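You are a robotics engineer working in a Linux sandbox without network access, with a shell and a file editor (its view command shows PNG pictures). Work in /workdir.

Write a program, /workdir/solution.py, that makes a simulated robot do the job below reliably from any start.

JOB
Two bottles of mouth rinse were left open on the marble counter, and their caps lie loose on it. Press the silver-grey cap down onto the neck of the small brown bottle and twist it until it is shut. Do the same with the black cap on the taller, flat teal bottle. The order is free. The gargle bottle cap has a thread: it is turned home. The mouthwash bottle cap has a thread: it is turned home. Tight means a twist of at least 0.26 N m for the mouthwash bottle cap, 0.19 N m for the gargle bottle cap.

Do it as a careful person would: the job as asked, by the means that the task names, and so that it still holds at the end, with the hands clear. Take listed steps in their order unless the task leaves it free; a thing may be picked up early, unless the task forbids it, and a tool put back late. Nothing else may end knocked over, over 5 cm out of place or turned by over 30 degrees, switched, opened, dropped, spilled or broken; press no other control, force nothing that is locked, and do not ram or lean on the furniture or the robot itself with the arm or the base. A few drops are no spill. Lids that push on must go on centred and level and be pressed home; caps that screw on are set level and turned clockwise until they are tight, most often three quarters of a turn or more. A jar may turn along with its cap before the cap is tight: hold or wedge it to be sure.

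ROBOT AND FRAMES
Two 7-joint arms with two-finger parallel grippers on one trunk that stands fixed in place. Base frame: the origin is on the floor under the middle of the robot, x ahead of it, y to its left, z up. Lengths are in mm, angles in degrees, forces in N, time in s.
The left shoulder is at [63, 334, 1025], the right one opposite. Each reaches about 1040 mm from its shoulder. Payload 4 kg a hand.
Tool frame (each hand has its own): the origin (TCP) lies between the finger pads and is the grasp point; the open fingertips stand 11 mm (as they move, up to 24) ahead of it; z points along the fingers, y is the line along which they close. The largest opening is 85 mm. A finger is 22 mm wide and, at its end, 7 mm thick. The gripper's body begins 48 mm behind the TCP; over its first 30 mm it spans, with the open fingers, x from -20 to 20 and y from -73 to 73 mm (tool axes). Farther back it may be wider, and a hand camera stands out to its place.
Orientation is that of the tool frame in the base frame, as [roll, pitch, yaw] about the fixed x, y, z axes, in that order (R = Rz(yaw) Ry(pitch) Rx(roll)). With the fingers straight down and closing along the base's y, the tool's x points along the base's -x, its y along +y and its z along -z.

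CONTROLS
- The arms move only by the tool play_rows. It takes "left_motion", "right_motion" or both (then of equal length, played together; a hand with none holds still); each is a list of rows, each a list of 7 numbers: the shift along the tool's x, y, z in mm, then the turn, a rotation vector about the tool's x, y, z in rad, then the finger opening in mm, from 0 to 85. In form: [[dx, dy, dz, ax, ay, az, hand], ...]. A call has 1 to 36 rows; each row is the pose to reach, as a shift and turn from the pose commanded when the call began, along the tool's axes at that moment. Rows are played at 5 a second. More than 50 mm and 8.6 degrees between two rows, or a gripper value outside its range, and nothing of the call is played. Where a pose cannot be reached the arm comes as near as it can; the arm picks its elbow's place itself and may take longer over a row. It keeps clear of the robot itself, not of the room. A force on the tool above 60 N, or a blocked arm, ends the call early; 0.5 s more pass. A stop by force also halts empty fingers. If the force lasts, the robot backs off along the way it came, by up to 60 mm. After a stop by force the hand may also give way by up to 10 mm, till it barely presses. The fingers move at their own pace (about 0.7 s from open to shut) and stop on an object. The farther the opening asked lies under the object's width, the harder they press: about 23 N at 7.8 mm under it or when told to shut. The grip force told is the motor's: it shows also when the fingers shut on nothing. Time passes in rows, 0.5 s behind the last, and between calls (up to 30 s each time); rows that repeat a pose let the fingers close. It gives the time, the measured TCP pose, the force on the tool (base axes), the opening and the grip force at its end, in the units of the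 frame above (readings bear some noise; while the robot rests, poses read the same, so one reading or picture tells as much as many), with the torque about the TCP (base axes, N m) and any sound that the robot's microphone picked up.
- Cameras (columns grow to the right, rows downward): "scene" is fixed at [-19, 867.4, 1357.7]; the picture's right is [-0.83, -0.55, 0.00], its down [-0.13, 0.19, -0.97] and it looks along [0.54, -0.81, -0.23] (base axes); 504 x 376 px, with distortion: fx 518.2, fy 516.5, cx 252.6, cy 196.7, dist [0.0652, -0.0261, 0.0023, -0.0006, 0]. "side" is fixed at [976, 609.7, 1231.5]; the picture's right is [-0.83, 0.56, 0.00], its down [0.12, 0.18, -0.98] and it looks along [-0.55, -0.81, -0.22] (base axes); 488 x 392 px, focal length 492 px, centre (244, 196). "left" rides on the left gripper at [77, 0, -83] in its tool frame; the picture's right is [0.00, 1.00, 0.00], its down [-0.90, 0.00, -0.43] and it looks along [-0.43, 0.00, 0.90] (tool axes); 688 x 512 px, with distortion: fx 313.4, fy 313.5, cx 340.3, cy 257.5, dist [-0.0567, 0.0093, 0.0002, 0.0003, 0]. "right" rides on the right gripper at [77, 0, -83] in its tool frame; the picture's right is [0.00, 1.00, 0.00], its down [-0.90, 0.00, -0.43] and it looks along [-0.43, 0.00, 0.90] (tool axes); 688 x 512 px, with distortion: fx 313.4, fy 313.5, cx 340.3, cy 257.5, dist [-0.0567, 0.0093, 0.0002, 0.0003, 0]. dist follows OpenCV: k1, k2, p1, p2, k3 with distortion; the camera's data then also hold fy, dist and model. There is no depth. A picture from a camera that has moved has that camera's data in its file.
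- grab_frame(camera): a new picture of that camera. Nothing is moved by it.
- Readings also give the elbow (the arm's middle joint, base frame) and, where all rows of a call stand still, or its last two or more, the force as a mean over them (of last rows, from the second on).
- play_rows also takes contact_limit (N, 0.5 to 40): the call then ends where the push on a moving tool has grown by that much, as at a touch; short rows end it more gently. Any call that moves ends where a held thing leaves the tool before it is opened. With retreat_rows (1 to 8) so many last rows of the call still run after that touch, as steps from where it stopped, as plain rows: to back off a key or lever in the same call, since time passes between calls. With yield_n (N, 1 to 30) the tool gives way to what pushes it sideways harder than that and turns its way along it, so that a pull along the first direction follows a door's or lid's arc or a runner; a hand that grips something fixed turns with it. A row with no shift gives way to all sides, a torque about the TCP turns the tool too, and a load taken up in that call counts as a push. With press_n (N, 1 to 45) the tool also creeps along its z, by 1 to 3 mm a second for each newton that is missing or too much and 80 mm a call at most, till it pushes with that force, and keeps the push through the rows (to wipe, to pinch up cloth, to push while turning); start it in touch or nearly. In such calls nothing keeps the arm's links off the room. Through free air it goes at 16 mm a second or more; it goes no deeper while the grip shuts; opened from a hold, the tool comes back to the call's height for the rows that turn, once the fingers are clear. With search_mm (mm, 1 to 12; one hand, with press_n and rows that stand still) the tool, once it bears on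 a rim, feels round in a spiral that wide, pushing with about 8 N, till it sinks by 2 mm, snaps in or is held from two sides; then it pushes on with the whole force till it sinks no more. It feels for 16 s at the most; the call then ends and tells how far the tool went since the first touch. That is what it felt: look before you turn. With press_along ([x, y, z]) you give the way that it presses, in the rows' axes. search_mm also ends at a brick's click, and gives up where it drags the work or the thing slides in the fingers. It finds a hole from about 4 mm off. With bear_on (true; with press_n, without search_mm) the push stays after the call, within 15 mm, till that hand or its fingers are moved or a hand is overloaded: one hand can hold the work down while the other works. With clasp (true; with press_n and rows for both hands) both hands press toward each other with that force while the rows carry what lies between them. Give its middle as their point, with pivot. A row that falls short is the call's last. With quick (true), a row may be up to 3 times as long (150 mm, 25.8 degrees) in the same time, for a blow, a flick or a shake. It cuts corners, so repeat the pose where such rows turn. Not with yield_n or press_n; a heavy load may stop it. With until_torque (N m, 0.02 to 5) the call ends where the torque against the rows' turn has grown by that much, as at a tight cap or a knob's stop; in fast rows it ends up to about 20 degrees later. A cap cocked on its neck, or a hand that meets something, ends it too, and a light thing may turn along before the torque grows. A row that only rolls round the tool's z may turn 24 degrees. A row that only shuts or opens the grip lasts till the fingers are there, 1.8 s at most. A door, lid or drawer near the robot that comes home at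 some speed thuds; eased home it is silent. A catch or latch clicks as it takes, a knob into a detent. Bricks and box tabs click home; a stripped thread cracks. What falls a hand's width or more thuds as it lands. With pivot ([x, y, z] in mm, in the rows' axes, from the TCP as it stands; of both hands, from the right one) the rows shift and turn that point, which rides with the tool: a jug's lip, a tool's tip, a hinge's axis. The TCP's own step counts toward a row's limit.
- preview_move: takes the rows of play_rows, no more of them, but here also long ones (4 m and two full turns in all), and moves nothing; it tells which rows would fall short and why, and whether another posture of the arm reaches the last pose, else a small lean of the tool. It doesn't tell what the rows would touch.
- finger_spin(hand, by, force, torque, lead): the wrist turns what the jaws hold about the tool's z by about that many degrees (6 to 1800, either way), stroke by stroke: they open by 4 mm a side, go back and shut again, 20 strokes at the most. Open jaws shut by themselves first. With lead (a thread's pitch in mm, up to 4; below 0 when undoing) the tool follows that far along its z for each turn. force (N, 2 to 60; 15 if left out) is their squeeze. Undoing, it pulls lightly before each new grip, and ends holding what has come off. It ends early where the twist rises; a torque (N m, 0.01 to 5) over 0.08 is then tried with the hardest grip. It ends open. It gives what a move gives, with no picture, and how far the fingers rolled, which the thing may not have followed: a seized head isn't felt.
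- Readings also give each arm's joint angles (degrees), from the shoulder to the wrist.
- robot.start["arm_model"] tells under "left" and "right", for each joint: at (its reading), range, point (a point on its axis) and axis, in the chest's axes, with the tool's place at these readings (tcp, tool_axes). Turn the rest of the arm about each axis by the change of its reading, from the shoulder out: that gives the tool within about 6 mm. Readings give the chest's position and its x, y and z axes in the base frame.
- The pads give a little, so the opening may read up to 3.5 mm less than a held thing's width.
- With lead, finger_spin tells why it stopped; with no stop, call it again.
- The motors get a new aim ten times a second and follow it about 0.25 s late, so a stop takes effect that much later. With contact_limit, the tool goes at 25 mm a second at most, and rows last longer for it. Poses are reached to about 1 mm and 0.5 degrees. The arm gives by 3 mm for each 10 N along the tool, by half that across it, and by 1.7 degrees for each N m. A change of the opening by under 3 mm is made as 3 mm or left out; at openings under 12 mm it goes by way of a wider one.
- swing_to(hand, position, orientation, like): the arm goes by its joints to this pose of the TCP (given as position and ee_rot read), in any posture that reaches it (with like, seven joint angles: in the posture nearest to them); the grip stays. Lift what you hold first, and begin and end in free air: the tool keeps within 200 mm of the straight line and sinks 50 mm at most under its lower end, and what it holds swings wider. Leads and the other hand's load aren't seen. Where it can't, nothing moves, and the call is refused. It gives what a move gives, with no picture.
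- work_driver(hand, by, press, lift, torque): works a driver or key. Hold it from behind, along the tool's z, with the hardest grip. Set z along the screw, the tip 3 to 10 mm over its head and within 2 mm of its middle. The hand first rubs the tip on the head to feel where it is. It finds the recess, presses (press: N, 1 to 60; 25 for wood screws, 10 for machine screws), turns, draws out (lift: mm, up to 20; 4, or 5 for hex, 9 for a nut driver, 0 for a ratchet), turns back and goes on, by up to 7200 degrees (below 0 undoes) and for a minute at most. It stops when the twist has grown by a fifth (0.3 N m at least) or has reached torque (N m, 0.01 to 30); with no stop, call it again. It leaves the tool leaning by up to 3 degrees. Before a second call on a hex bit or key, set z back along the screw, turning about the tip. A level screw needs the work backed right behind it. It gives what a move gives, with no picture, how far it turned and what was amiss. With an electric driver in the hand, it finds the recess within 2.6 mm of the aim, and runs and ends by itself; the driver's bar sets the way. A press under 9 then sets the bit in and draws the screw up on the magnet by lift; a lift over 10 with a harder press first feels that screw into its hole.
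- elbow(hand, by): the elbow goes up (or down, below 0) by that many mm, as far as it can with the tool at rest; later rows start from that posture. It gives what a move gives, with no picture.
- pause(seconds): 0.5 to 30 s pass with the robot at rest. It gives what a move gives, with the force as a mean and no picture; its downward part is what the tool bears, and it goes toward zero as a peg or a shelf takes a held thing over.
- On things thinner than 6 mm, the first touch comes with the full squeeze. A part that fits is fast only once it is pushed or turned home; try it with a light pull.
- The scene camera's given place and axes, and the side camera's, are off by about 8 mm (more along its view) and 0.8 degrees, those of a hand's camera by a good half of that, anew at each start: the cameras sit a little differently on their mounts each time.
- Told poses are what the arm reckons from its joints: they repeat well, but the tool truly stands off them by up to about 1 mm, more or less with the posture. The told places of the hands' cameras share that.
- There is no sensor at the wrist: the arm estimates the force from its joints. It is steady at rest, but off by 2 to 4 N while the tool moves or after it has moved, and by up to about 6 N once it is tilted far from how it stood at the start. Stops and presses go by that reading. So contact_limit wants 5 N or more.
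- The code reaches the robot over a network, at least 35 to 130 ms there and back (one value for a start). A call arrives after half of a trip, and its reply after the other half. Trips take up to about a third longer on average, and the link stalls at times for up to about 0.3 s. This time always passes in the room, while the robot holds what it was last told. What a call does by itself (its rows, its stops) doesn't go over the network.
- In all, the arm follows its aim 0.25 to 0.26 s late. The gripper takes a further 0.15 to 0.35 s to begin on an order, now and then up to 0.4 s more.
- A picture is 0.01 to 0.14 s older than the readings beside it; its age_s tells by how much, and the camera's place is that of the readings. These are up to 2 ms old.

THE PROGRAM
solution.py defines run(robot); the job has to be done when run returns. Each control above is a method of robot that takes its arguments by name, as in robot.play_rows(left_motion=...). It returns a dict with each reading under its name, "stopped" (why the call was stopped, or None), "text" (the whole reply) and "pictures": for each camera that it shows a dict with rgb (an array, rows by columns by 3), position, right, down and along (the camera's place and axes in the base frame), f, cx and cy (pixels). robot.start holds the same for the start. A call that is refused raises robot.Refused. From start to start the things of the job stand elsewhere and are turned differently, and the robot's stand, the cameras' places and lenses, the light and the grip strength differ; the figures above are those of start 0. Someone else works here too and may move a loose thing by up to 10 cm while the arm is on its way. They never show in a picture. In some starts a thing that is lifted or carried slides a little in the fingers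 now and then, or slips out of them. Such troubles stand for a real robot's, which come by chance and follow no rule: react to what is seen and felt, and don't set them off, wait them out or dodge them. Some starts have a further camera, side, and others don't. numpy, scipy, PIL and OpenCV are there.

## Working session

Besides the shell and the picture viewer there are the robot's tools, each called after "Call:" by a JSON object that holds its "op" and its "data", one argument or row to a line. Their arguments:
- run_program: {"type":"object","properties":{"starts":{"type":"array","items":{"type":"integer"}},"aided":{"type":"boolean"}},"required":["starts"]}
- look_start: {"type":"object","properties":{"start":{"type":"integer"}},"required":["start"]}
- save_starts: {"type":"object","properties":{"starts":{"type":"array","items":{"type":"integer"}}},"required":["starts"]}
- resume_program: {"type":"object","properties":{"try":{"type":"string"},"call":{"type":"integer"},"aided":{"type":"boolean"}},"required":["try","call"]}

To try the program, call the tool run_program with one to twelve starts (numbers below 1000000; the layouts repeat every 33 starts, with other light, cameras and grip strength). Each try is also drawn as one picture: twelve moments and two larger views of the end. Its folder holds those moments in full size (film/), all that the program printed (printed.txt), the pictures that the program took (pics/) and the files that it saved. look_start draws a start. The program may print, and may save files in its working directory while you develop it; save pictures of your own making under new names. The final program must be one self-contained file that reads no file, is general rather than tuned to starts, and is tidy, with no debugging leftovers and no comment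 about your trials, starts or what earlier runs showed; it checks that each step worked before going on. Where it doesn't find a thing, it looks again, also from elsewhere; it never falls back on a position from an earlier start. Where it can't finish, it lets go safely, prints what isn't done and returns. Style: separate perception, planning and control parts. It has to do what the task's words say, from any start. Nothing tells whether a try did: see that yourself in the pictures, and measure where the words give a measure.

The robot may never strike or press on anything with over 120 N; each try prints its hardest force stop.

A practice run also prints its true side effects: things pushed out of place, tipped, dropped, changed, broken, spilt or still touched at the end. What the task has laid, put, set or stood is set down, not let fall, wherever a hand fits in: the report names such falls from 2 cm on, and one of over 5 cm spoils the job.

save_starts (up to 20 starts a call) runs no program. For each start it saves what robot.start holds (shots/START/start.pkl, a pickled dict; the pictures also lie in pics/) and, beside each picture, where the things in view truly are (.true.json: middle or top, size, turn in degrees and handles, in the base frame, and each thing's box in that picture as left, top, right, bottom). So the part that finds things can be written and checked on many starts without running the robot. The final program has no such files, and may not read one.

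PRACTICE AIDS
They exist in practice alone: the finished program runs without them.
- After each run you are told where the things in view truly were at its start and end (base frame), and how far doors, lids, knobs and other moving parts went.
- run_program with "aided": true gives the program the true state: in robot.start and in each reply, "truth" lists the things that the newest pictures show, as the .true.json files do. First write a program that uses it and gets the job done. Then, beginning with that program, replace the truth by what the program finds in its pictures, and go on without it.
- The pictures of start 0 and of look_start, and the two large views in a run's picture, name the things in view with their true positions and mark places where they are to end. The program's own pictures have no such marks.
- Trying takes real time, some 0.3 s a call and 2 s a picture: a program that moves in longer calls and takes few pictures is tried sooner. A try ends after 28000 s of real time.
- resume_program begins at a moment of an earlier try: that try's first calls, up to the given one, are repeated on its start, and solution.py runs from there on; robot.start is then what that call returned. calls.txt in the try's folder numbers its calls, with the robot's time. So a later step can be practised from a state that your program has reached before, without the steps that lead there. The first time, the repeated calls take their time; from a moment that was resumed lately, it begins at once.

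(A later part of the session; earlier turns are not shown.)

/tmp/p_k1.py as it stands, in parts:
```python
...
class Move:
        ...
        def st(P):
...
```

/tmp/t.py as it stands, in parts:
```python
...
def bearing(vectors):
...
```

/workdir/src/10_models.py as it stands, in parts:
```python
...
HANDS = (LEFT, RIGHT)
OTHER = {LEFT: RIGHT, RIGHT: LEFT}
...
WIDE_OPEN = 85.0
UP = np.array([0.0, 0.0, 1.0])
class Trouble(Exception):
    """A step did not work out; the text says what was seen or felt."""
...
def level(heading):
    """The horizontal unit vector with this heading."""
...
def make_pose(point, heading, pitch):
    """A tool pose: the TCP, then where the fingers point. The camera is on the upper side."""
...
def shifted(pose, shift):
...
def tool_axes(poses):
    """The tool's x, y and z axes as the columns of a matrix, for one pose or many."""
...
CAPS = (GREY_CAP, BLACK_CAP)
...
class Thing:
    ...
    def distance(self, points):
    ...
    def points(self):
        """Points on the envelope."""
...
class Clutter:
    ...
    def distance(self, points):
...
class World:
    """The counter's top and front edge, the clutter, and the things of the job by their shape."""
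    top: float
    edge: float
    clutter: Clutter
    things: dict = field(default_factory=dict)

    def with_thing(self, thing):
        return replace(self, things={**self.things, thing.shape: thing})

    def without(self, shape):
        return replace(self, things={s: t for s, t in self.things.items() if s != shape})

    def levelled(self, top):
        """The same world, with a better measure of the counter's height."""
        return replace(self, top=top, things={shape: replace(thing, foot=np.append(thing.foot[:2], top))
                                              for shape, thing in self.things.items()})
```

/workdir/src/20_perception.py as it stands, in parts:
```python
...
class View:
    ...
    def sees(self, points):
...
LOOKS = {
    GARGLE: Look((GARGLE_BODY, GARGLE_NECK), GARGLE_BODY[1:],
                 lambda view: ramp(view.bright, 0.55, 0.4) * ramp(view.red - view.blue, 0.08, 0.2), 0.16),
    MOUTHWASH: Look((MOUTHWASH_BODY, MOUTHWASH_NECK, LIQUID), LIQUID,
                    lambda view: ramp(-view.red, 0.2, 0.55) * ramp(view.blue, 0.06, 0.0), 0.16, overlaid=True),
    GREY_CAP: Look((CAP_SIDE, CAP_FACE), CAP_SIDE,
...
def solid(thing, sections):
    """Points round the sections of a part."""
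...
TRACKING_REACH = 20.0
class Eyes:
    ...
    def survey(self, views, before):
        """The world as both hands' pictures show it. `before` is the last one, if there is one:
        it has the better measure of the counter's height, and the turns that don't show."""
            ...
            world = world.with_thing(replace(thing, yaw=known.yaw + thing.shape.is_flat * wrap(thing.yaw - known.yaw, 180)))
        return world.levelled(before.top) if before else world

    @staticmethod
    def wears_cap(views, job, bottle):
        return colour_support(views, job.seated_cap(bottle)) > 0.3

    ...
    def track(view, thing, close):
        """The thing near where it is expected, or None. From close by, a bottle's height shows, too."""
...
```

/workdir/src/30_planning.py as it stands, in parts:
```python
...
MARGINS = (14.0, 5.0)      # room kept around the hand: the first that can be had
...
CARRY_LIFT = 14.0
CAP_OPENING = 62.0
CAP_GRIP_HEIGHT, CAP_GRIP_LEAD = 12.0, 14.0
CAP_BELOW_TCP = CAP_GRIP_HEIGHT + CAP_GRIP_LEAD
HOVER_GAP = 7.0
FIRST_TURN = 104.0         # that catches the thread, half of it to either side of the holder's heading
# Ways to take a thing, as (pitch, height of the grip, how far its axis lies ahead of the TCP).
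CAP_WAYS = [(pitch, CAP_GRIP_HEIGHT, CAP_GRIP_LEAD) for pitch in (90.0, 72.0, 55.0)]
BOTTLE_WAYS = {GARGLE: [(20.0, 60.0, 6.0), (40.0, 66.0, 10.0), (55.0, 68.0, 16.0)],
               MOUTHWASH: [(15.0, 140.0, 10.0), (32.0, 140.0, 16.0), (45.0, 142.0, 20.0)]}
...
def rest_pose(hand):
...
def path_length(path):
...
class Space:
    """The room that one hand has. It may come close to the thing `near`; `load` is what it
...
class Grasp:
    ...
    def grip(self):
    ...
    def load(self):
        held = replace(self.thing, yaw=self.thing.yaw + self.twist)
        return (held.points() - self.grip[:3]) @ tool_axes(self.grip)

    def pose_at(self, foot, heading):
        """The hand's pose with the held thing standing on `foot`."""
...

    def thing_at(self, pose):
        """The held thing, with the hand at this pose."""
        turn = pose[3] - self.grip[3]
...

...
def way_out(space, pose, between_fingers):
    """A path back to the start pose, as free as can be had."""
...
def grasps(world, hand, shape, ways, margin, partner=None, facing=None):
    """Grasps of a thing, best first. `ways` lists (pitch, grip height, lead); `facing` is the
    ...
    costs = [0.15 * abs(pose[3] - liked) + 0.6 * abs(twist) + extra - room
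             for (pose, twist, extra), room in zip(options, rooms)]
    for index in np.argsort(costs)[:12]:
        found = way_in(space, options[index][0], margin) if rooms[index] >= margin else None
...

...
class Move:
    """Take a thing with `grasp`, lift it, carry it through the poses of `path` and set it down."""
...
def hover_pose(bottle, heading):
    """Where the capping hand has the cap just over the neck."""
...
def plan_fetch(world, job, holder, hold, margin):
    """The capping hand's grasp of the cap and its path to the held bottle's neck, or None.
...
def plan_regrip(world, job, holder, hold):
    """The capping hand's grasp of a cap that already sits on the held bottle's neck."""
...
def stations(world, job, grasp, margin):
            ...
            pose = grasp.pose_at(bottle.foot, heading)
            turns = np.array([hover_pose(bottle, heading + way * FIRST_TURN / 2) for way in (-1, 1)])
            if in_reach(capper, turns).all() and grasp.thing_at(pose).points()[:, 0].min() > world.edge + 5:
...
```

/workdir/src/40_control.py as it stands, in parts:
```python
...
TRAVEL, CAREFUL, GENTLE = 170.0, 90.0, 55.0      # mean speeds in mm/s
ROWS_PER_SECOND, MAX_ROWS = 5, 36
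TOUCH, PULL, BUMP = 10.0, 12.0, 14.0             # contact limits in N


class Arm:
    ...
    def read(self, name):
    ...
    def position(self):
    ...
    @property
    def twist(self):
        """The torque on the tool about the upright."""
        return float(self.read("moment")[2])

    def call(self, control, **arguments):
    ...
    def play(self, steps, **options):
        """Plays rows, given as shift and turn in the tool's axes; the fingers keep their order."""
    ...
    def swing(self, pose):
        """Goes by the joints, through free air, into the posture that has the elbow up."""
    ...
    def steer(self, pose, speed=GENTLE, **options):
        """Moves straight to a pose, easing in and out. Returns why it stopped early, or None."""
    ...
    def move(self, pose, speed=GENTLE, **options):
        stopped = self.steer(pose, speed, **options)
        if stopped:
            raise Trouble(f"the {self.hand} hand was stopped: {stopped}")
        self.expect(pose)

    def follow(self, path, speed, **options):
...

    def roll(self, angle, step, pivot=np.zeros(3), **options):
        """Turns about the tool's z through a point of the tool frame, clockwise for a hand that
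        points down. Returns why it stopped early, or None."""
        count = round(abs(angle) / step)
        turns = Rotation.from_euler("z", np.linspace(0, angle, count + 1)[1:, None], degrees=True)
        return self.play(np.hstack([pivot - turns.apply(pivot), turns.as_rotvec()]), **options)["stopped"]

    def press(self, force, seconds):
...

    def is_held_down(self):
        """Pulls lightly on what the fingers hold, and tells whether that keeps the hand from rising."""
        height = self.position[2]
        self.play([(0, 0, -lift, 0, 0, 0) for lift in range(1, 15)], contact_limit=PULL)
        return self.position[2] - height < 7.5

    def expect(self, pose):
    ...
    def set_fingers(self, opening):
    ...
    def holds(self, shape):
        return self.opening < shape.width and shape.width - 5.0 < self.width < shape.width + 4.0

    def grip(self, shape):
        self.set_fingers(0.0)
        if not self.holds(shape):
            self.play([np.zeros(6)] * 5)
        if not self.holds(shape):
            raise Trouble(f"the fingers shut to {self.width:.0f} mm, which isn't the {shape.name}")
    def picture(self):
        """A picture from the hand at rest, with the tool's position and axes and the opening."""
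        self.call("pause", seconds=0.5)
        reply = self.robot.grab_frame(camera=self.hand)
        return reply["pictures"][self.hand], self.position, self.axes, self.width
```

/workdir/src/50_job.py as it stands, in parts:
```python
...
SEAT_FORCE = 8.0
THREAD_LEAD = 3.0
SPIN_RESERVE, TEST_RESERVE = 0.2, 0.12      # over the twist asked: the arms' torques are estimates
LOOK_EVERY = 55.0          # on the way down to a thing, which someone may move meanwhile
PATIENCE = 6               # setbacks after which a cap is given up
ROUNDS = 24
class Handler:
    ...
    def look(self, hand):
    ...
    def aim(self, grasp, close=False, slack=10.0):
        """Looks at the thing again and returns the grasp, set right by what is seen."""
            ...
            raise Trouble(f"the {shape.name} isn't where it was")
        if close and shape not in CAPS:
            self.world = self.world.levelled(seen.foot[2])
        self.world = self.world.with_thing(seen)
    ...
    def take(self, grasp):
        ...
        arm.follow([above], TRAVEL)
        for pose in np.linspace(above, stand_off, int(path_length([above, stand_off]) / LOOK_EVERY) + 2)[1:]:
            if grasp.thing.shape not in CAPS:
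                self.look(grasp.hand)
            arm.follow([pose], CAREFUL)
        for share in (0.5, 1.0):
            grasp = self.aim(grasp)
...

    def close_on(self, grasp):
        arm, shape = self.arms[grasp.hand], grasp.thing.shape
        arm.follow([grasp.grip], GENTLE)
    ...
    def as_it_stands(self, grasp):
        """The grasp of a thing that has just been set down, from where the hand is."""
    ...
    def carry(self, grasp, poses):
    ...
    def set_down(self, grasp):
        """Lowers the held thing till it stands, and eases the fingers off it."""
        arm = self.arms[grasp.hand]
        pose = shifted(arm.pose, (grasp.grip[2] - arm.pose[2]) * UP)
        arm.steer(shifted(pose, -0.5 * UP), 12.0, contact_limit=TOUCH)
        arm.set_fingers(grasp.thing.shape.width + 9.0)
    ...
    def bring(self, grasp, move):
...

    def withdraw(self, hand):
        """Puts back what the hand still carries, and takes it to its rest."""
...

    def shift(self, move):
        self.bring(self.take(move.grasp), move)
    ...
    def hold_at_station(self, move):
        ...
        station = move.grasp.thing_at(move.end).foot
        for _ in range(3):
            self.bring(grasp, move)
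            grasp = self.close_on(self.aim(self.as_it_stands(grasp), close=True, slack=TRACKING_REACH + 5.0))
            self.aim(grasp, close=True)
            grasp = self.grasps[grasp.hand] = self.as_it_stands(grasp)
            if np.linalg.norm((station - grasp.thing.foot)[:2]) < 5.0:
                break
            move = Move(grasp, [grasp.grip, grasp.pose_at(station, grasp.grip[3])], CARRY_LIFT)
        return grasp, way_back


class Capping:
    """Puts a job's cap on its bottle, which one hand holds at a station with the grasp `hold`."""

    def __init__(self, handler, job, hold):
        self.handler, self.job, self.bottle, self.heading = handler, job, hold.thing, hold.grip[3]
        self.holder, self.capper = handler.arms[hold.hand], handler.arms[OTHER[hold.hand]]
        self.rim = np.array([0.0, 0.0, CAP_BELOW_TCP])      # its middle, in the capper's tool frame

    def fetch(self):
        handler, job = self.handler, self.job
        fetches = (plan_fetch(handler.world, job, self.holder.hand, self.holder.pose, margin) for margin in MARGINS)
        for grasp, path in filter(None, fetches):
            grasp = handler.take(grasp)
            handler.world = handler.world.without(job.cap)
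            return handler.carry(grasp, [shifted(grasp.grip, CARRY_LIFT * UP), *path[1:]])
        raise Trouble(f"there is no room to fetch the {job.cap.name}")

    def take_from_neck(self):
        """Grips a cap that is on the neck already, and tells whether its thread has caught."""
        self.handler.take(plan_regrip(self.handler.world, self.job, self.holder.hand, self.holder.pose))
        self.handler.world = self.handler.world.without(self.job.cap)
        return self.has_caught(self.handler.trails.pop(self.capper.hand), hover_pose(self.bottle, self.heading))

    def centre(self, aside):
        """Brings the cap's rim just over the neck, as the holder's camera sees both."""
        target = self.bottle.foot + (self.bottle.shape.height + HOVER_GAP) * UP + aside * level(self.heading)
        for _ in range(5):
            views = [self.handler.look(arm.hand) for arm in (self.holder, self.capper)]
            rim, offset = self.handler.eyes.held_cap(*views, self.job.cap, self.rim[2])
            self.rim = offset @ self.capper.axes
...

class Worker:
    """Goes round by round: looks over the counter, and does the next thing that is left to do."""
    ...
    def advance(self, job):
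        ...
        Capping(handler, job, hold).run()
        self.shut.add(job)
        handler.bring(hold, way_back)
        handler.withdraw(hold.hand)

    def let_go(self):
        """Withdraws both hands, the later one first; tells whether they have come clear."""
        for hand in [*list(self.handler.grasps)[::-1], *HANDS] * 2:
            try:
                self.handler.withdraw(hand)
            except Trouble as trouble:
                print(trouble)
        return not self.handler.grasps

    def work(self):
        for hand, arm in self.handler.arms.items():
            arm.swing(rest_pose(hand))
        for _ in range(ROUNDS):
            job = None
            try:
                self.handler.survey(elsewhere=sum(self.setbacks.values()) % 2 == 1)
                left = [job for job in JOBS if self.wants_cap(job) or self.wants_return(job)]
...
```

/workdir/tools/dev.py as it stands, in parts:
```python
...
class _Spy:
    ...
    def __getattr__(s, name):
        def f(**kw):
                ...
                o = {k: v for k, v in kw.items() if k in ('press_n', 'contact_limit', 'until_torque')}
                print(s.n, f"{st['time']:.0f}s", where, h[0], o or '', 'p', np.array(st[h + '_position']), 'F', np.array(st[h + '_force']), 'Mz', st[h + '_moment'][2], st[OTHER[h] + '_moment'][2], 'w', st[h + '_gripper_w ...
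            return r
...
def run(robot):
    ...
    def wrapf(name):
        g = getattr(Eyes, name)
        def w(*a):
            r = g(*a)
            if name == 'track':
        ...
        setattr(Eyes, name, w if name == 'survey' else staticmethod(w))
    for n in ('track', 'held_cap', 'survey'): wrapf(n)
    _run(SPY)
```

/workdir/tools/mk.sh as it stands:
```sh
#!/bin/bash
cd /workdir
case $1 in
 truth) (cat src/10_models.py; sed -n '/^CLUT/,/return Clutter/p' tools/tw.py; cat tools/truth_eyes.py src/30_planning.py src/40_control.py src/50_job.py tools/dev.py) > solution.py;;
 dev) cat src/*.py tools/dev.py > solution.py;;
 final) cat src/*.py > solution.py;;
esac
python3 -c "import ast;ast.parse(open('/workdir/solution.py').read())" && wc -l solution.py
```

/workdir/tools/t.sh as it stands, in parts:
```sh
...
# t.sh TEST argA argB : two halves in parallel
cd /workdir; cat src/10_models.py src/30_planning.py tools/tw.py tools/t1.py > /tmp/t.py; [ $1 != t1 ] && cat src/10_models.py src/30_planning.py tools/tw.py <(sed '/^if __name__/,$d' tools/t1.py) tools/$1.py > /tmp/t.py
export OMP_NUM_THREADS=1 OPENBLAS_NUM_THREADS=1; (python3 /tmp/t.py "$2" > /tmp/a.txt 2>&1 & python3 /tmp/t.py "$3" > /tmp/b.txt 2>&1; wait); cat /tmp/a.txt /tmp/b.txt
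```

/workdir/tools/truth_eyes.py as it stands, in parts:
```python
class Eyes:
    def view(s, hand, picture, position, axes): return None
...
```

```bash
cd /workdir && python3 - <<'E'
import re
def sub(path, old, new):
    s=open(path).read(); assert s.count(old)==1, (path, old[:60], s.count(old)); open(path,'w').write(s.replace(old,new))
C='src/40_control.py'
sub(C,'''TOUCH, PULL, BUMP = 10.0, 12.0, 14.0             # contact limits in N
''','''TOUCH, BUMP = 10.0, 14.0                         # contact limits in N
GIVE = 1.7                                       # degrees by which an arm gives for each N m
''')
sub(C,'''    def twist(self):
        """The torque on the tool about the upright."""
        return float(self.read("moment")[2])
''','''    def strain(self):
        """Two measures of the torque about the upright, each with an offset of its own: the
        arm's estimate, and the way that the arm gives."""
        return np.array([self.read("moment")[2], self.pose[3] / GIVE])
''')
sub(C,'''        stopped = self.steer(pose, speed, **options)
        if stopped:
            raise Trouble(f"the {self.hand} hand was stopped: {stopped}")
        self.expect(pose)
''','''        """Moves straight to a pose, and makes up for it if the arm's aim lay off, as after a press."""
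        for _ in range(2):
            stopped = self.steer(pose, speed, **options)
            if stopped:
                raise Trouble(f"the {self.hand} hand was {stopped}")
            if np.linalg.norm(pose[:3] - self.position) < 2.5:
                break
        self.expect(pose)
''')
sub(C,'''    def roll(self, angle, step, pivot=np.zeros(3), **options):
        """Turns about the tool's z through a point of the tool frame, clockwise for a hand that
        points down. Returns why it stopped early, or None."""
        count = round(abs(angle) / step)
        turns = Rotation.from_euler("z", np.linspace(0, angle, count + 1)[1:, None], degrees=True)
        return self.play(np.hstack([pivot - turns.apply(pivot), turns.as_rotvec()]), **options)["stopped"]
''','''    def roll(self, angle, pivot=np.zeros(3), **options):
        """Turns about the tool's z through a point of the tool frame, clockwise for a hand that
        points down."""
        count = int(np.ceil(abs(angle) / 8.0))
        turns = Rotation.from_euler("z", np.linspace(0, angle, count + 1)[1:, None], degrees=True)
        stopped = self.play(np.hstack([pivot - turns.apply(pivot), turns.as_rotvec()]), **options)["stopped"]
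        if stopped:
            raise Trouble(f"the {self.hand} hand was {stopped}")
''')
sub(C,'''    def is_held_down(self):
        """Pulls lightly on what the fingers hold, and tells whether that keeps the hand from rising."""
        height = self.position[2]
        self.play([(0, 0, -lift, 0, 0, 0) for lift in range(1, 15)], contact_limit=PULL)
        return self.position[2] - height < 7.5
''','''    def wait(self, seconds):
        self.call("pause", seconds=seconds)
''')
sub(C,'''        return self.opening < shape.width and shape.width - 5.0 < self.width < shape.width + 4.0
''','''        """Whether the fingers are shut on something of this width; a flat thing may be askew in them."""
        return self.opening < shape.width and -5.0 < self.width - shape.width < (11.0 if shape.is_flat else 4.0)
''')
sub(C,'''        if not self.holds(shape):
            self.play([np.zeros(6)] * 5)
''','''        if abs(self.width - shape.width) > 2.0:
            self.wait(1.0)
''')
sub(C,'''        self.call("pause", seconds=0.5)
        reply''','''        self.wait(0.5)
        reply''')

P='src/20_perception.py'
s=open(P).read(); i=s.index('''
    @staticmethod
    def cap_gap'''); open(P,'w').write(s[:i])
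sub(P,'''    @staticmethod
    def held_cap(''','''    def has_gone(self, view, thing):
        """Whether a view has a thing's place in sight, and doesn't show it there."""
        if view.sees(solid(thing, LOOKS[thing.shape].patch)).mean() < 0.8:
            return False
        seen = self.track(view, thing, close=False)
        return seen is None or np.linalg.norm(seen.foot - thing.foot) > 12.0

    @staticmethod
    def held_cap(''')

M='src/10_models.py'
sub(M,'''    """The counter's top and front edge, the clutter, and the things of the job by their shape."""
''','''    """The counter's top and front edge, the clutter, the things of the job by their shape, and
    the grip poses that haven't worked out."""
''')
sub(M,'''    things: dict = field(default_factory=dict)
''','''    things: dict = field(default_factory=dict)
    failed: tuple = ()
''')
sub(P,'''        return world.levelled(before.top) if before else world
''','''        return replace(world.levelled(before.top), failed=before.failed) if before else world
''')

L='src/30_planning.py'
sub(L,'''FIRST_TURN = 104.0         # that catches the thread, half of it to either side of the holder's heading
''','''STROKE = 104.0             # the capping hand's turn, half of it to either side of the holder's heading
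''')
sub(L,'way * FIRST_TURN / 2','way * STROKE / 2')
sub(L,'''CAP_WAYS = [(pitch, CAP_GRIP_HEIGHT, CAP_GRIP_LEAD) for pitch in (90.0, 72.0, 55.0)]
''','''CAP_WAYS = [(90.0, CAP_GRIP_HEIGHT, CAP_GRIP_LEAD), (72.0, 14.5, CAP_GRIP_LEAD), (55.0, 16.5, CAP_GRIP_LEAD)]
''')
sub(L,'''        held = replace(self.thing, yaw=self.thing.yaw + self.twist)
        return (held.points() - self.grip[:3]) @ tool_axes(self.grip)
''','''        """Points on the held thing in the tool frame, whether the jaws square it up or not."""
        held = [replace(self.thing, yaw=self.thing.yaw + twist).points() for twist in {0.0, self.twist}]
        return (np.vstack(held) - self.grip[:3]) @ tool_axes(self.grip)
''')
sub(L,'''             for (pose, twist, extra), room in zip(options, rooms)]
''','''             + 20.0 * sum(path_length([pose, failed]) < 30.0 for failed in world.failed)
             for (pose, twist, extra), room in zip(options, rooms)]
''')

J='src/50_job.py'
sub(J,'''THREAD_LEAD = 3.0
SPIN_RESERVE, TEST_RESERVE = 0.2, 0.12      # over the twist asked: the arms' torques are estimates
LOOK_EVERY = 55.0          # on the way down to a thing, which someone may move meanwhile
''','''MOST_STROKES = 5           # a cap that still turns freely after these has missed the thread
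WANTED_RESERVE, LEAST_RESERVE = 0.17, 0.08      # over the twist asked: the torque is an estimate
LOOK_EVERY = 40.0          # on the way down to a bottle, which someone may move meanwhile
''')
sub(J,'''        if close and shape not in CAPS:
''','''        if close and grasp.grip[4] < 25.0:
''')
sub(J,'''        for pose in np.linspace(above, stand_off, int(path_length([above, stand_off]) / LOOK_EVERY) + 2)[1:]:
            if grasp.thing.shape not in CAPS:
                self.look(grasp.hand)
            arm.follow([pose], CAREFUL)
''','''        self.descend(grasp, above, stand_off)
''')
sub(J,'''    def close_on(self, grasp):
''','''    def descend(self, grasp, above, stand_off):
        arm, thing = self.arms[grasp.hand], grasp.thing
        legs = 1 if thing.shape in CAPS else int(path_length([above, stand_off]) / LOOK_EVERY) + 1
        for pose in np.linspace(above, stand_off, legs + 1)[1:]:
            if thing.shape not in CAPS and self.eyes.has_gone(self.look(grasp.hand), thing):
                raise Trouble(f"the {thing.shape.name} isn't where it was")
            arm.follow([pose], CAREFUL, contact_limit=BUMP)

    def close_on(self, grasp):
''')
s=open(J).read()
a=s.index('    def withdraw(self, hand):'); b=s.index('    def shift(self, move):')
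s=s[:a]+'''    def put_back(self, grasp):
        """Takes a carried thing back the way it came. One that has slipped out is below the hand."""
        arm = self.arms[grasp.hand]
        arm.wait(1.0)
        if arm.holds(grasp.thing.shape):
            self.carry(grasp, self.trails[grasp.hand][::-1])
            self.set_down(grasp)
        else:
            self.world = self.world.with_thing(grasp.thing_at(grasp.lowered(arm.pose)))
            del self.trails[grasp.hand]

    def withdraw(self, hand):
        """Puts back what the hand still carries, and takes it to its rest."""
        arm, grasp = self.arms[hand], self.grasps.get(hand)
        if hand in self.trails:
            self.put_back(grasp)
        if grasp:
            arm.set_fingers(grasp.opening)
            shape, other = grasp.thing.shape, self.arms[OTHER[hand]]
            space = Space(self.world, hand, grasp.opening, shape, partner=(other.pose, round(other.width)))
            thing = self.world.things.get(shape)
            path = way_out(space, arm.pose, thing is not None and thing.distance(arm.position) < 25.0)
            arm.follow(path[1:2], GENTLE)
            arm.follow(path[2:], TRAVEL)
            del self.grasps[hand]
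        arm.swing(rest_pose(hand))
        arm.set_fingers(WIDE_OPEN)

'''+s[b:]
a=s.index('        for _ in range(3):\n            self.bring(grasp, move)'); b=s.index('class Worker:')
s=s[:a]+'''        for _ in range(3):
            self.bring(grasp, move)
            grasp = self.close_on(self.aim(self.as_it_stands(grasp), close=True, slack=TRACKING_REACH + 5.0))
            self.aim(grasp, close=True)
            grasp = self.grasps[grasp.hand] = self.as_it_stands(grasp)
            end = grasp.pose_at(station, move.end[3])
            if np.linalg.norm((end - grasp.grip)[:4]) < 6.0:
                break
            move = Move(grasp, [grasp.grip, end], CARRY_LIFT)
        return grasp, way_back


class Capping:
    """Puts a job's cap on its bottle, which one hand holds at a station with the grasp `hold`."""

    def __init__(self, handler, job, hold):
        self.handler, self.job, self.bottle, self.heading = handler, job, hold.thing, hold.grip[3]
        self.holder, self.capper = handler.arms[hold.hand], handler.arms[OTHER[hold.hand]]
        self.rim = np.array([0.0, 0.0, CAP_BELOW_TCP])      # its middle, in the capper's tool frame

    def fetch(self):
        handler, job = self.handler, self.job
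        fetches = (plan_fetch(handler.world, job, self.holder.hand, self.holder.pose, margin) for margin in MARGINS)
        for grasp, path in filter(None, fetches):
            grasp = handler.take(grasp)
            handler.world = handler.world.without(job.cap)
            return handler.carry(grasp, [shifted(grasp.grip, CARRY_LIFT * UP), *path[1:]])
        raise Trouble(f"there is no room to fetch the {job.cap.name}")

    def centre(self, aside):
        """Brings the cap's rim just over the neck, as the holder's camera sees both."""
        target = self.bottle.foot + (self.bottle.shape.height + HOVER_GAP) * UP + aside * level(self.heading)
        for _ in range(5):
            views = [self.handler.look(arm.hand) for arm in (self.holder, self.capper)]
            rim, offset = self.handler.eyes.held_cap(*views, self.job.cap, self.rim[2])
            self.rim = offset @ self.capper.axes
            if np.linalg.norm((target - rim) * (1, 1, 0.4)) < 1.3:
                return
            self.capper.move(shifted(self.capper.pose, target - rim), contact_limit=BUMP)
        raise Trouble(f"the {self.job.cap.name} doesn't come to rest over the neck")

    def press_on(self):
        """Presses the cap down onto the neck, and turns it under that push so that the thread catches."""
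        self.capper.roll(-STROKE / 2, self.rim)
        self.capper.press(SEAT_FORCE, seconds=2.8)
        self.capper.roll(STROKE, self.rim, press_n=SEAT_FORCE)

    def grip_anew(self, pose):
        self.capper.set_fingers(CAP_OPENING)
        self.capper.move(pose, TRAVEL)
        self.capper.grip(self.job.cap)

    def stroke(self, wanted):
        """Turns the cap clockwise, by small steps once it resists, till the twist is as wanted or the
        stroke is at its end. Returns the greatest twist that has come through to the holder."""
        relaxed, turned, twist = self.holder.strain, 0.0, 0.0
        while twist < wanted and turned < STROKE - 4.0:
            step = 10.0 if twist < 0.1 else 3.0
            self.capper.roll(step)
            turned += step
            twist = max(twist, min(relaxed - self.holder.strain))
        return twist

    def screw_home(self, seat):
        """Turns the cap stroke by stroke from the pose `seat`, and tells whether it has got tight."""
        wanted, twist = self.job.tight + WANTED_RESERVE, 0.0
        for _ in range(MOST_STROKES):
            self.grip_anew(make_pose(seat[:3], seat[3] + STROKE / 2, seat[4]))
            twist = max(twist, self.stroke(wanted))
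            if twist >= wanted:
                break
        if twist > 0.1:
            print(f"the {self.job.cap.name} has borne a twist of {twist:.2f} N m")
        return twist >= self.job.tight + LEAST_RESERVE

    def run(self):
        handler, capper, job = self.handler, self.capper, self.job
        if self.bottle.capped:
            handler.take(plan_regrip(handler.world, job, self.holder.hand, self.holder.pose))
            handler.world = handler.world.without(job.cap)
        else:
            self.fetch()
        for attempt, aside in enumerate((0.0, 0.0, 2.0, -2.0)):
            is_set = self.bottle.capped and attempt == 0
            if not is_set:
                self.centre(aside)
            trail = handler.trails.pop(capper.hand)
            if not is_set:
                self.press_on()
            seat = make_pose(capper.position + capper.axes @ self.rim + CAP_BELOW_TCP * UP, self.heading, 90.0)
            if self.screw_home(seat):
                capper.set_fingers(CAP_OPENING)
                capper.move(shifted(capper.pose, 22.0 * UP))
                return handler.withdraw(capper.hand)
            self.grip_anew(seat)
            self.rim = np.array([0.0, 0.0, CAP_BELOW_TCP])
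            capper.move(hover_pose(self.bottle, self.heading), contact_limit=TOUCH)
            handler.trails[capper.hand] = trail
        raise Trouble(f"the thread of the {job.cap.name} doesn't catch")


'''+s[b:]
a=s.index('    def let_go(self):'); b=s.index('    def work(self):')
s=s[:a]+'''    def let_go(self):
        """Withdraws both hands, the later one first; tells whether they have come clear."""
        handler = self.handler
        busy = list(handler.grasps)[::-1]
        if busy:
            handler.world = replace(handler.world, failed=(*handler.world.failed, handler.grasps[busy[0]].grip))
        for hand in dict.fromkeys([*busy, *HANDS]):
            for _ in range(3):
                try:
                    handler.withdraw(hand)
                    break
                except Trouble as trouble:
                    print(trouble)
        return not handler.grasps

'''+s[b:]
open(J,'w').write(s)
sub(J,'''        pose = shifted(arm.pose, (grasp.grip[2] - arm.pose[2]) * UP)
''','''        pose = grasp.lowered(arm.pose)
''')
sub(L,'''    def thing_at(self, pose):
''','''    def lowered(self, pose):
        """This pose of the hand, at the height where the held thing stands."""
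        return shifted(pose, (self.grip[2] - pose[2]) * UP)

    def thing_at(self, pose):
''')
E
sed -n '/^class Capping/,/^class Worker/p' src/50_job.py | tail -32
```

```text
                break
        if twist > 0.1:
            print(f"the {self.job.cap.name} has borne a twist of {twist:.2f} N m")
        return twist >= self.job.tight + LEAST_RESERVE

    def run(self):
        handler, capper, job = self.handler, self.capper, self.job
        if self.bottle.capped:
            handler.take(plan_regrip(handler.world, job, self.holder.hand, self.holder.pose))
            handler.world = handler.world.without(job.cap)
        else:
            self.fetch()
        for attempt, aside in enumerate((0.0, 0.0, 2.0, -2.0)):
            is_set = self.bottle.capped and attempt == 0
            if not is_set:
                self.centre(aside)
            trail = handler.trails.pop(capper.hand)
            if not is_set:
                self.press_on()
            seat = make_pose(capper.position + capper.axes @ self.rim + CAP_BELOW_TCP * UP, self.heading, 90.0)
            if self.screw_home(seat):
                capper.set_fingers(CAP_OPENING)
                capper.move(shifted(capper.pose, 22.0 * UP))
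                return handler.withdraw(capper.hand)
            self.grip_anew(seat)
            self.rim = np.array([0.0, 0.0, CAP_BELOW_TCP])
            capper.move(hover_pose(self.bottle, self.heading), contact_limit=TOUCH)
            handler.trails[capper.hand] = trail
        raise Trouble(f"the thread of the {job.cap.name} doesn't catch")


class Worker:
```

```bash
cd /workdir && python3 - <<'E'
J='src/50_job.py'
s=open(J).read()
a=s.index('class Capping:'); b=s.index('class Worker:')
s=s[:a]+'''class Capping:
    """Puts a job's cap on its bottle, which one hand holds at a station with the grasp `hold`."""

    def __init__(self, handler, job, hold):
        self.handler, self.job, self.bottle, self.heading = handler, job, hold.thing, hold.grip[3]
        self.holder, self.capper = handler.arms[hold.hand], handler.arms[OTHER[hold.hand]]
        self.seat = None       # the capper's pose on the neck's axis
        self.trail = None      # the way that the cap has come

    def fetch(self):
        handler, job = self.handler, self.job
        fetches = (plan_fetch(handler.world, job, self.holder.hand, self.holder.pose, margin) for margin in MARGINS)
        for grasp, path in filter(None, fetches):
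            grasp = handler.take(grasp)
            handler.world = handler.world.without(job.cap)
            return handler.carry(grasp, [shifted(grasp.grip, CARRY_LIFT * UP), *path[1:]])
        raise Trouble(f"there is no room to fetch the {job.cap.name}")

    def find_on_neck(self):
        """Takes up the work on a cap that is on the neck already."""
        handler = self.handler
        self.seat = handler.take(plan_regrip(handler.world, self.job, self.holder.hand, self.holder.pose)).grip
        handler.world = handler.world.without(self.job.cap)
        self.trail = handler.trails.pop(self.capper.hand)

    def centre(self, aside):
        """Brings the cap's rim just over the neck, as the holder's camera sees both. Returns the
        rim's middle in the capper's tool frame."""
        target = self.bottle.foot + (self.bottle.shape.height + HOVER_GAP) * UP + aside * level(self.heading)
        below = CAP_BELOW_TCP
        for _ in range(5):
            views = [self.handler.look(arm.hand) for arm in (self.holder, self.capper)]
            rim, offset = self.handler.eyes.held_cap(*views, self.job.cap, below)
            if np.linalg.norm((target - rim) * (1, 1, 0.4)) < 1.3:
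                return offset @ self.capper.axes
            below = -offset[2]
            self.capper.move(shifted(self.capper.pose, target - rim), contact_limit=BUMP)
        raise Trouble(f"the {self.job.cap.name} doesn't come to rest over the neck")

    def set_on(self, aside):
        """Presses the cap down onto the neck, and turns it under that push so that the thread catches."""
        capper, rim = self.capper, self.centre(aside)
        capper.roll(-STROKE / 2, rim)
        self.trail = self.handler.trails.pop(capper.hand)
        capper.press(SEAT_FORCE, seconds=2.8)
        capper.roll(STROKE, rim, press_n=SEAT_FORCE)
        self.seat = make_pose(capper.position + capper.axes @ rim + CAP_BELOW_TCP * UP, self.heading, 90.0)

    def lift_off(self):
        self.grip_anew(0.0)
        self.capper.move(hover_pose(self.bottle, self.heading), contact_limit=TOUCH)
        self.handler.trails[self.capper.hand] = self.trail

    def grip_anew(self, turn):
        self.capper.set_fingers(CAP_OPENING)
        self.capper.move(make_pose(self.seat[:3], self.heading + turn, 90.0), TRAVEL)
        self.capper.grip(self.job.cap)

    def stroke(self, wanted):
        """Turns the cap clockwise, by small steps once it resists, till the twist is as wanted or the
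        stroke is at its end. Returns the greatest twist that has come through to the holder."""
        self.grip_anew(STROKE / 2)
        relaxed, turned, twist = self.holder.strain, 0.0, 0.0
        while twist < wanted and turned < STROKE - 4.0:
            step = 10.0 if twist < SEAL_TWIST else 3.0
            self.capper.roll(step)
            turned += step
            twist = max(twist, min(relaxed - self.holder.strain))
        return twist

    def screw_home(self):
        """Turns the cap on, stroke by stroke, and returns the greatest twist that it has borne."""
        wanted, twist = self.job.tight + WANTED_RESERVE, 0.0
        for _ in range(MOST_STROKES):
            twist = max(twist, self.stroke(wanted))
            if twist >= wanted:
                break
        return twist

    def run(self):
        cap, asides = self.job.cap, [0.0, 2.0, -2.0]
        if self.bottle.capped:
            self.find_on_neck()
        else:
            self.fetch()
            self.set_on(0.0)
        while (twist := self.screw_home()) < SEAL_TWIST and asides:
            print(f"the {cap.name} turns freely; setting it on anew")
            self.lift_off()
            self.set_on(asides.pop(0))
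        self.capper.set_fingers(CAP_OPENING)
        self.capper.move(shifted(self.capper.pose, 22.0 * UP))
        if twist < self.job.tight + LEAST_RESERVE:
            raise Trouble(f"the {cap.name} doesn't get tight")
        print(f"the {cap.name} is tight: it has borne a twist of {twist:.2f} N m")


'''+s[b:]
s=s.replace('''WANTED_RESERVE, LEAST''','''SEAL_TWIST = 0.13          # from here on, a cap counts as resisting
WANTED_RESERVE, LEAST''')
s=s.replace('''        self.shut.add(job)
''','''        self.shut.add(job)
        handler.withdraw(OTHER[hold.hand])
''')
open(J,'w').write(s)
D='tools/dev.py'
s=open(D).read()
s=s.replace("""'Mz', st[h + '_moment'][2], st[OTHER[h] + '_moment'][2],""","""'Mz', st[h + '_moment'][2], st[OTHER[h] + '_moment'][2], 'oy', round(float(bearing(Rotation.from_euler('xyz', st[OTHER[h] + '_ee_rot'], degrees=True).as_matrix()[:, 1])), 1),""")
s=s.replace("('track', 'held_cap', 'survey')","('track', 'held_cap', 'survey')")
open(D,'w').write(s)
E
tools/mk.sh dev; python3 -c "import sys; print(sys.version)"
```

```text
1776 solution.py
3.13.15 (main, Aug  5 2026, 12:25:43) [GCC 15.3.0]
```

Call:
{"op": "run_program", "data": {
  "starts": [0,8,4,13],
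  "aided": true
}}

```text
start 0: the program crashed; ended at 70 s after 27 calls; force stops 0; side effects: none; picture: runs/019_start0/film.png
truly, at the start (base frame, mm): gargle bottle middle [781.0, 68.0, 904.0], turned 112.0 degrees; mouthwash bottle middle [781.0, -56.0, 945.0], turned -97.0 degrees
truly, at the end (base frame, mm): gargle bottle middle [781.0, 68.0, 904.0], turned 112.0 degrees; mouthwash bottle middle [781.0, -56.0, 945.0], turned -97.0 degrees; gargle bottle cap middle [710.0, 170.0, 860.0], turned 180.0 degrees; heated roller middle [800.0, 225.0, 881.0], turned 180.0 degrees; roller case button middle [942.0, 115.0, 892.0], slid to -0.0 (shut 0.0, open 2.0); mouthwash bottle cap middle [700.0, -170.0, 860.0], turned 180.0 degrees; roller case lid middle [1018.0, 185.0, 960.0], turned to -0.0 degrees (shut 0.0, open 100.0); facial steamer switch middle [979.0, -85.0, 875.0], turned to -7.0 degrees (shut -7.0, open 7.0); face towel middle [762.0, 403.0, 853.0], its own corners [[663.0, 506.0, 853.0], [657.0, 309.0, 853.0], [856.0, 302.0, 853.0], [862.0, 500.0, 853.0]], 100% lying open; heated roller case middle [1005.0, 185.0, 894.0], turned -90.0 degrees; facial steamer middle [1036.0, -55.0, 965.0], turned -90.0 degrees; straightener arm middle [866.0, -265.0, 897.0], turned to 9.0 degrees (shut 0.0, open 9.0)
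truly, parts that move: developer bottle pump slides from 0 (shut) to 12 (open) mm: -0 at the start, -0 to -0 on the way, -0 at the end; roller case button slides from 0 (shut) to 2 (open) mm: -0 at the start, -0 to -0 on the way, -0 at the end; roller case lid turns from 0 (shut) to 100 (open) degrees: -0 at the start, -0 to -0 on the way, -0 at the end; wax warmer dial turns from 0 (shut) to 180 (open) degrees: 0 at the start, 0 to 0 on the way, 0 at the end; straightener arm turns from 0 (shut) to 9 (open) degrees: 9 at the start, 9 to 9 on the way, 9 at the end; facial steamer switch turns from -7 (shut) to 7 (open) degrees: -7 at the start, -7 to -7 on the way, -7 at the end; kettle lid turns from 0 (shut) to 82 (open) degrees: -0 at the start, -0 to -0 on the way, -0 at the end; straightener heat switch slides from 0 (shut) to 20 (open) mm: 0 at the start, 0 to 0 on the way, 0 at the end
Traceback (most recent call last):
  File "solution.py", line 1776, in run
    _run(SPY)
    ~~~~^^^^^
  File "solution.py", line 1719, in run
    worker.work()
    ~~~~~~~~~~~^^
  File "solution.py", line 1701, in work
    self.advance(job)
    ~~~~~~~~~~~~^^^^^
  File "solution.py", line 1668, in advance
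    hold, way_back = handler.hold_at_station(move)
                     ~~~~~~~~~~~~~~~~~~~~~~~^^^^^^
  File "solution.py", line 1525, in hold_at_station
    grasp = self.take(move.grasp)
  File "solution.py", line 1441, in take
    self.descend(grasp, above, stand_off)
    ~~~~~~~~~~~~^^^^^^^^^^^^^^^^^^^^^^^^^
  File "solution.py", line 1451, in descend
    if thing.shape not in CAPS and self.eyes.has_gone(self.look(grasp.hand), thing):
                                   ~~~~~~~~~~~~~~~~~~^^^^^^^^^^^^^^^^^^^^^^^^^^^^^^
  File "solution.py", line 778, in has_gone
    seen = self.track(view, thing, close=False)
TypeError: run.<locals>.wrapf.<locals>.w() got an unexpected keyword argument 'close'

start 8: the program crashed; ended at 69 s after 27 calls; force stops 0; side effects: none; picture: runs/019_start8/film.png
truly, at the start (base frame, mm): gargle bottle middle [745.0, 66.0, 904.0], turned 105.0 degrees; mouthwash bottle middle [744.0, -113.0, 945.0], turned -106.0 degrees; gargle bottle cap middle [660.0, 170.0, 860.0], turned 180.0 degrees; heated roller middle [750.0, 225.0, 881.0], turned 180.0 degrees
truly, at the end (base frame, mm): gargle bottle middle [745.0, 66.0, 904.0], turned 105.0 degrees; mouthwash bottle middle [744.0, -113.0, 945.0], turned -106.0 degrees; gargle bottle cap middle [660.0, 170.0, 860.0], turned 180.0 degrees; mouthwash bottle cap middle [650.0, -170.0, 860.0], turned 180.0 degrees; heated roller middle [750.0, 225.0, 881.0], turned 180.0 degrees; roller case button middle [892.0, 115.0, 892.0], slid to -0.0 (shut 0.0, open 2.0); roller case lid middle [968.0, 185.0, 960.0], turned to -0.0 degrees (shut 0.0, open 100.0); facial steamer switch middle [929.0, -85.0, 875.0], turned to -7.0 degrees (shut -7.0, open 7.0); face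 towel middle [712.0, 403.0, 853.0], its own corners [[613.0, 506.0, 853.0], [607.0, 309.0, 853.0], [806.0, 302.0, 853.0], [812.0, 500.0, 853.0]], 100% lying open; facial steamer middle [986.0, -55.0, 965.0], turned -90.0 degrees; straightener arm middle [816.0, -265.0, 897.0], turned to 9.0 degrees (shut 0.0, open 9.0); heated roller case middle [955.0, 185.0, 894.0], turned -90.0 degrees; hair straightener middle [823.0, -265.0, 861.0], turned -90.0 degrees; developer bottle pump middle [695.0, -415.0, 1044.0], slid to -0.0 (shut 0.0, open 12.0)
truly, parts that move: developer bottle pump slides from 0 (shut) to 12 (open) mm: -0 at the start, -0 to -0 on the way, -0 at the end; straightener arm turns from 0 (shut) to 9 (open) degrees: 9 at the start, 9 to 9 on the way, 9 at the end; roller case button slides from 0 (shut) to 2 (open) mm: -0 at the start, -0 to -0 on the way, -0 at the end; roller case lid turns from 0 (shut) to 100 (open) degrees: -0 at the start, -0 to -0 on the way, -0 at the end; facial steamer switch turns from -7 (shut) to 7 (open) degrees: -7 at the start, -7 to -7 on the way, -7 at the end; wax warmer dial turns from 0 (shut) to 180 (open) degrees: 0 at the start, 0 to 0 on the way, 0 at the end; kettle lid turns from 0 (shut) to 82 (open) degrees: -0 at the start, -0 to -0 on the way, -0 at the end; kettle switch turns from 0 (shut) to 14 (open) degrees: 0 at the start, 0 to 0 on the way, 0 at the end
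Traceback (most recent call last):
  File "solution.py", line 1776, in run
    _run(SPY)
    ~~~~^^^^^
  File "solution.py", line 1719, in run
    worker.work()
    ~~~~~~~~~~~^^
  File "solution.py", line 1701, in work
    self.advance(job)
    ~~~~~~~~~~~~^^^^^
  File "solution.py", line 1668, in advance
    hold, way_back = handler.hold_at_station(move)
                     ~~~~~~~~~~~~~~~~~~~~~~~^^^^^^
  File "solution.py", line 1525, in hold_at_station
    grasp = self.take(move.grasp)
  File "solution.py", line 1441, in take
    self.descend(grasp, above, stand_off)
    ~~~~~~~~~~~~^^^^^^^^^^^^^^^^^^^^^^^^^
  File "solution.py", line 1451, in descend
    if thing.shape not in CAPS and self.eyes.has_gone(self.look(grasp.hand), thing):
                                   ~~~~~~~~~~~~~~~~~~^^^^^^^^^^^^^^^^^^^^^^^^^^^^^^
  File "solution.py", line 778, in has_gone
    seen = self.track(view, thing, close=False)
TypeError: run.<locals>.wrapf.<locals>.w() got an unexpected keyword argument 'close'

start 4: the program crashed; ended at 70 s after 27 calls; force stops 0; side effects: none; picture: runs/019_start4/film.png
truly, at the start (base frame, mm): gargle bottle middle [763.0, 73.0, 904.0], turned -46.0 degrees; mouthwash bottle middle [762.0, -49.0, 945.0], turned 124.0 degrees; developer bottle pump middle [695.0, -415.0, 1044.0], slid to -0.0 (shut 0.0, open 12.0); mouthwash bottle cap middle [650.0, -170.0, 860.0], turned 180.0 degrees; developer bottle middle [700.0, -415.0, 934.0], turned -90.0 degrees
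truly, at the end (base frame, mm): gargle bottle middle [763.0, 73.0, 904.0], turned -46.0 degrees; mouthwash bottle middle [762.0, -49.0, 945.0], turned 124.0 degrees; gargle bottle cap middle [660.0, 170.0, 860.0], turned 180.0 degrees; heated roller middle [750.0, 225.0, 881.0], turned 180.0 degrees; roller case button middle [892.0, 115.0, 892.0], slid to -0.0 (shut 0.0, open 2.0); roller case lid middle [968.0, 185.0, 960.0], turned to -0.0 degrees (shut 0.0, open 100.0); mouthwash bottle cap middle [650.0, -170.0, 860.0], turned 180.0 degrees; heated roller case middle [955.0, 185.0, 894.0], turned -90.0 degrees; face towel middle [712.0, 403.0, 853.0], its own corners [[613.0, 506.0, 853.0], [607.0, 309.0, 853.0], [806.0, 302.0, 853.0], [812.0, 500.0, 853.0]], 100% lying open; facial steamer switch middle [929.0, -85.0, 875.0], turned to -7.0 degrees (shut -7.0, open 7.0); facial steamer middle [986.0, -55.0, 965.0], turned -90.0 degrees
truly, parts that move: developer bottle pump slides from 0 (shut) to 12 (open) mm: -0 at the start, -0 to -0 on the way, -0 at the end; straightener arm turns from 0 (shut) to 9 (open) degrees: 9 at the start, 9 to 9 on the way, 9 at the end; roller case button slides from 0 (shut) to 2 (open) mm: -0 at the start, -0 to -0 on the way, -0 at the end; roller case lid turns from 0 (shut) to 100 (open) degrees: -0 at the start, -0 to -0 on the way, -0 at the end; facial steamer switch turns from -7 (shut) to 7 (open) degrees: -7 at the start, -7 to -7 on the way, -7 at the end; wax warmer dial turns from 0 (shut) to 180 (open) degrees: 0 at the start, 0 to 0 on the way, 0 at the end; towel warmer button slides from 0 (shut) to 2 (open) mm: -0 at the start, -0 to -0 on the way, -0 at the end; straightener heat switch slides from 0 (shut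) to 20 (open) mm: 0 at the start, 0 to 0 on the way, 0 at the end
Traceback (most recent call last):
  File "solution.py", line 1776, in run
    _run(SPY)
    ~~~~^^^^^
  File "solution.py", line 1719, in run
    worker.work()
    ~~~~~~~~~~~^^
  File "solution.py", line 1701, in work
    self.advance(job)
    ~~~~~~~~~~~~^^^^^
  File "solution.py", line 1668, in advance
    hold, way_back = handler.hold_at_station(move)
                     ~~~~~~~~~~~~~~~~~~~~~~~^^^^^^
  File "solution.py", line 1525, in hold_at_station
    grasp = self.take(move.grasp)
  File "solution.py", line 1441, in take
    self.descend(grasp, above, stand_off)
    ~~~~~~~~~~~~^^^^^^^^^^^^^^^^^^^^^^^^^
  File "solution.py", line 1451, in descend
    if thing.shape not in CAPS and self.eyes.has_gone(self.look(grasp.hand), thing):
                                   ~~~~~~~~~~~~~~~~~~^^^^^^^^^^^^^^^^^^^^^^^^^^^^^^
  File "solution.py", line 778, in has_gone
    seen = self.track(view, thing, close=False)
TypeError: run.<locals>.wrapf.<locals>.w() got an unexpected keyword argument 'close'

start 13: the program crashed; ended at 68 s after 27 calls; force stops 0; side effects: none; picture: runs/019_start13/film.png
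truly, at the start (base frame, mm): gargle bottle middle [785.0, 107.0, 904.0], turned 125.0 degrees; mouthwash bottle middle [802.0, -58.0, 945.0], turned 47.0 degrees
truly, at the end (base frame, mm): gargle bottle middle [785.0, 107.0, 904.0], turned 125.0 degrees; mouthwash bottle middle [802.0, -58.0, 945.0], turned 47.0 degrees; gargle bottle cap middle [710.0, 170.0, 860.0], turned 180.0 degrees; heated roller middle [800.0, 225.0, 881.0], turned 180.0 degrees; roller case button middle [942.0, 115.0, 892.0], slid to -0.0 (shut 0.0, open 2.0); mouthwash bottle cap middle [700.0, -170.0, 860.0], turned 180.0 degrees; roller case lid middle [1018.0, 185.0, 960.0], turned to -0.0 degrees (shut 0.0, open 100.0); facial steamer switch middle [979.0, -85.0, 875.0], turned to -7.0 degrees (shut -7.0, open 7.0); facial steamer middle [1036.0, -55.0, 965.0], turned -90.0 degrees; heated roller case middle [1005.0, 185.0, 894.0], turned -90.0 degrees; straightener arm middle [866.0, -265.0, 897.0], turned to 9.0 degrees (shut 0.0, open 9.0); face towel middle [762.0, 403.0, 853.0], its own corners [[663.0, 506.0, 853.0], [657.0, 309.0, 853.0], [856.0, 302.0, 853.0], [862.0, 500.0, 853.0]], 100% lying open; hair straightener middle [873.0, -265.0, 861.0], turned -90.0 degrees
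truly, parts that move: developer bottle pump slides from 0 (shut) to 12 (open) mm: -0 at the start, -0 to -0 on the way, -0 at the end; roller case button slides from 0 (shut) to 2 (open) mm: -0 at the start, -0 to -0 on the way, -0 at the end; roller case lid turns from 0 (shut) to 100 (open) degrees: -0 at the start, -0 to -0 on the way, -0 at the end; wax warmer dial turns from 0 (shut) to 180 (open) degrees: 0 at the start, 0 to 0 on the way, 0 at the end; towel warmer button slides from 0 (shut) to 2 (open) mm: -0 at the start, -0 to -0 on the way, -0 at the end; straightener arm turns from 0 (shut) to 9 (open) degrees: 9 at the start, 9 to 9 on the way, 9 at the end; facial steamer switch turns from -7 (shut) to 7 (open) degrees: -7 at the start, -7 to -7 on the way, -7 at the end; kettle lid turns from 0 (shut) to 82 (open) degrees: -0 at the start, -0 to -0 on the way, -0 at the end
Traceback (most recent call last):
  File "solution.py", line 1776, in run
    _run(SPY)
    ~~~~^^^^^
  File "solution.py", line 1719, in run
    worker.work()
    ~~~~~~~~~~~^^
  File "solution.py", line 1701, in work
    self.advance(job)
    ~~~~~~~~~~~~^^^^^
  File "solution.py", line 1668, in advance
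    hold, way_back = handler.hold_at_station(move)
                     ~~~~~~~~~~~~~~~~~~~~~~~^^^^^^
  File "solution.py", line 1525, in hold_at_station
    grasp = self.take(move.grasp)
  File "solution.py", line 1441, in take
    self.descend(grasp, above, stand_off)
    ~~~~~~~~~~~~^^^^^^^^^^^^^^^^^^^^^^^^^
  File "solution.py", line 1451, in descend
    if thing.shape not in CAPS and self.eyes.has_gone(self.look(grasp.hand), thing):
                                   ~~~~~~~~~~~~~~~~~~^^^^^^^^^^^^^^^^^^^^^^^^^^^^^^
  File "solution.py", line 778, in has_gone
    seen = self.track(view, thing, close=False)
TypeError: run.<locals>.wrapf.<locals>.w() got an unexpected keyword argument 'close'
```

```bash
cd /workdir && sed -i 's/        def w(\*a):/        def w(*a, **k):/; s/            r = g(\*a)/            r = g(*a, **k)/' tools/dev.py && tools/mk.sh dev && cat > tools/sum.sh <<'E'
#!/bin/bash
# short account of runs: sum.sh 020
cd /workdir
for d in runs/$1_start*; do echo "== $d $(tail -1 $d/calls.txt)"; grep -n '>>>' $d/log.txt | cut -c1-170; grep ' PIC ' $d/log.txt | head -6 | tr ' ' '\n' | grep -E '^(g|m)\[' | sort -u | head -2 | tr '\n' ' '; echo -n ' -> ';  grep ' PIC ' $d/log.txt | tail -6 | tr ' ' '\n' | grep -E '^(g|m)C?\[' | sort -u | tr '\n' ' '; echo; done
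E
chmod +x tools/sum.sh
```

```text
1776 solution.py
```

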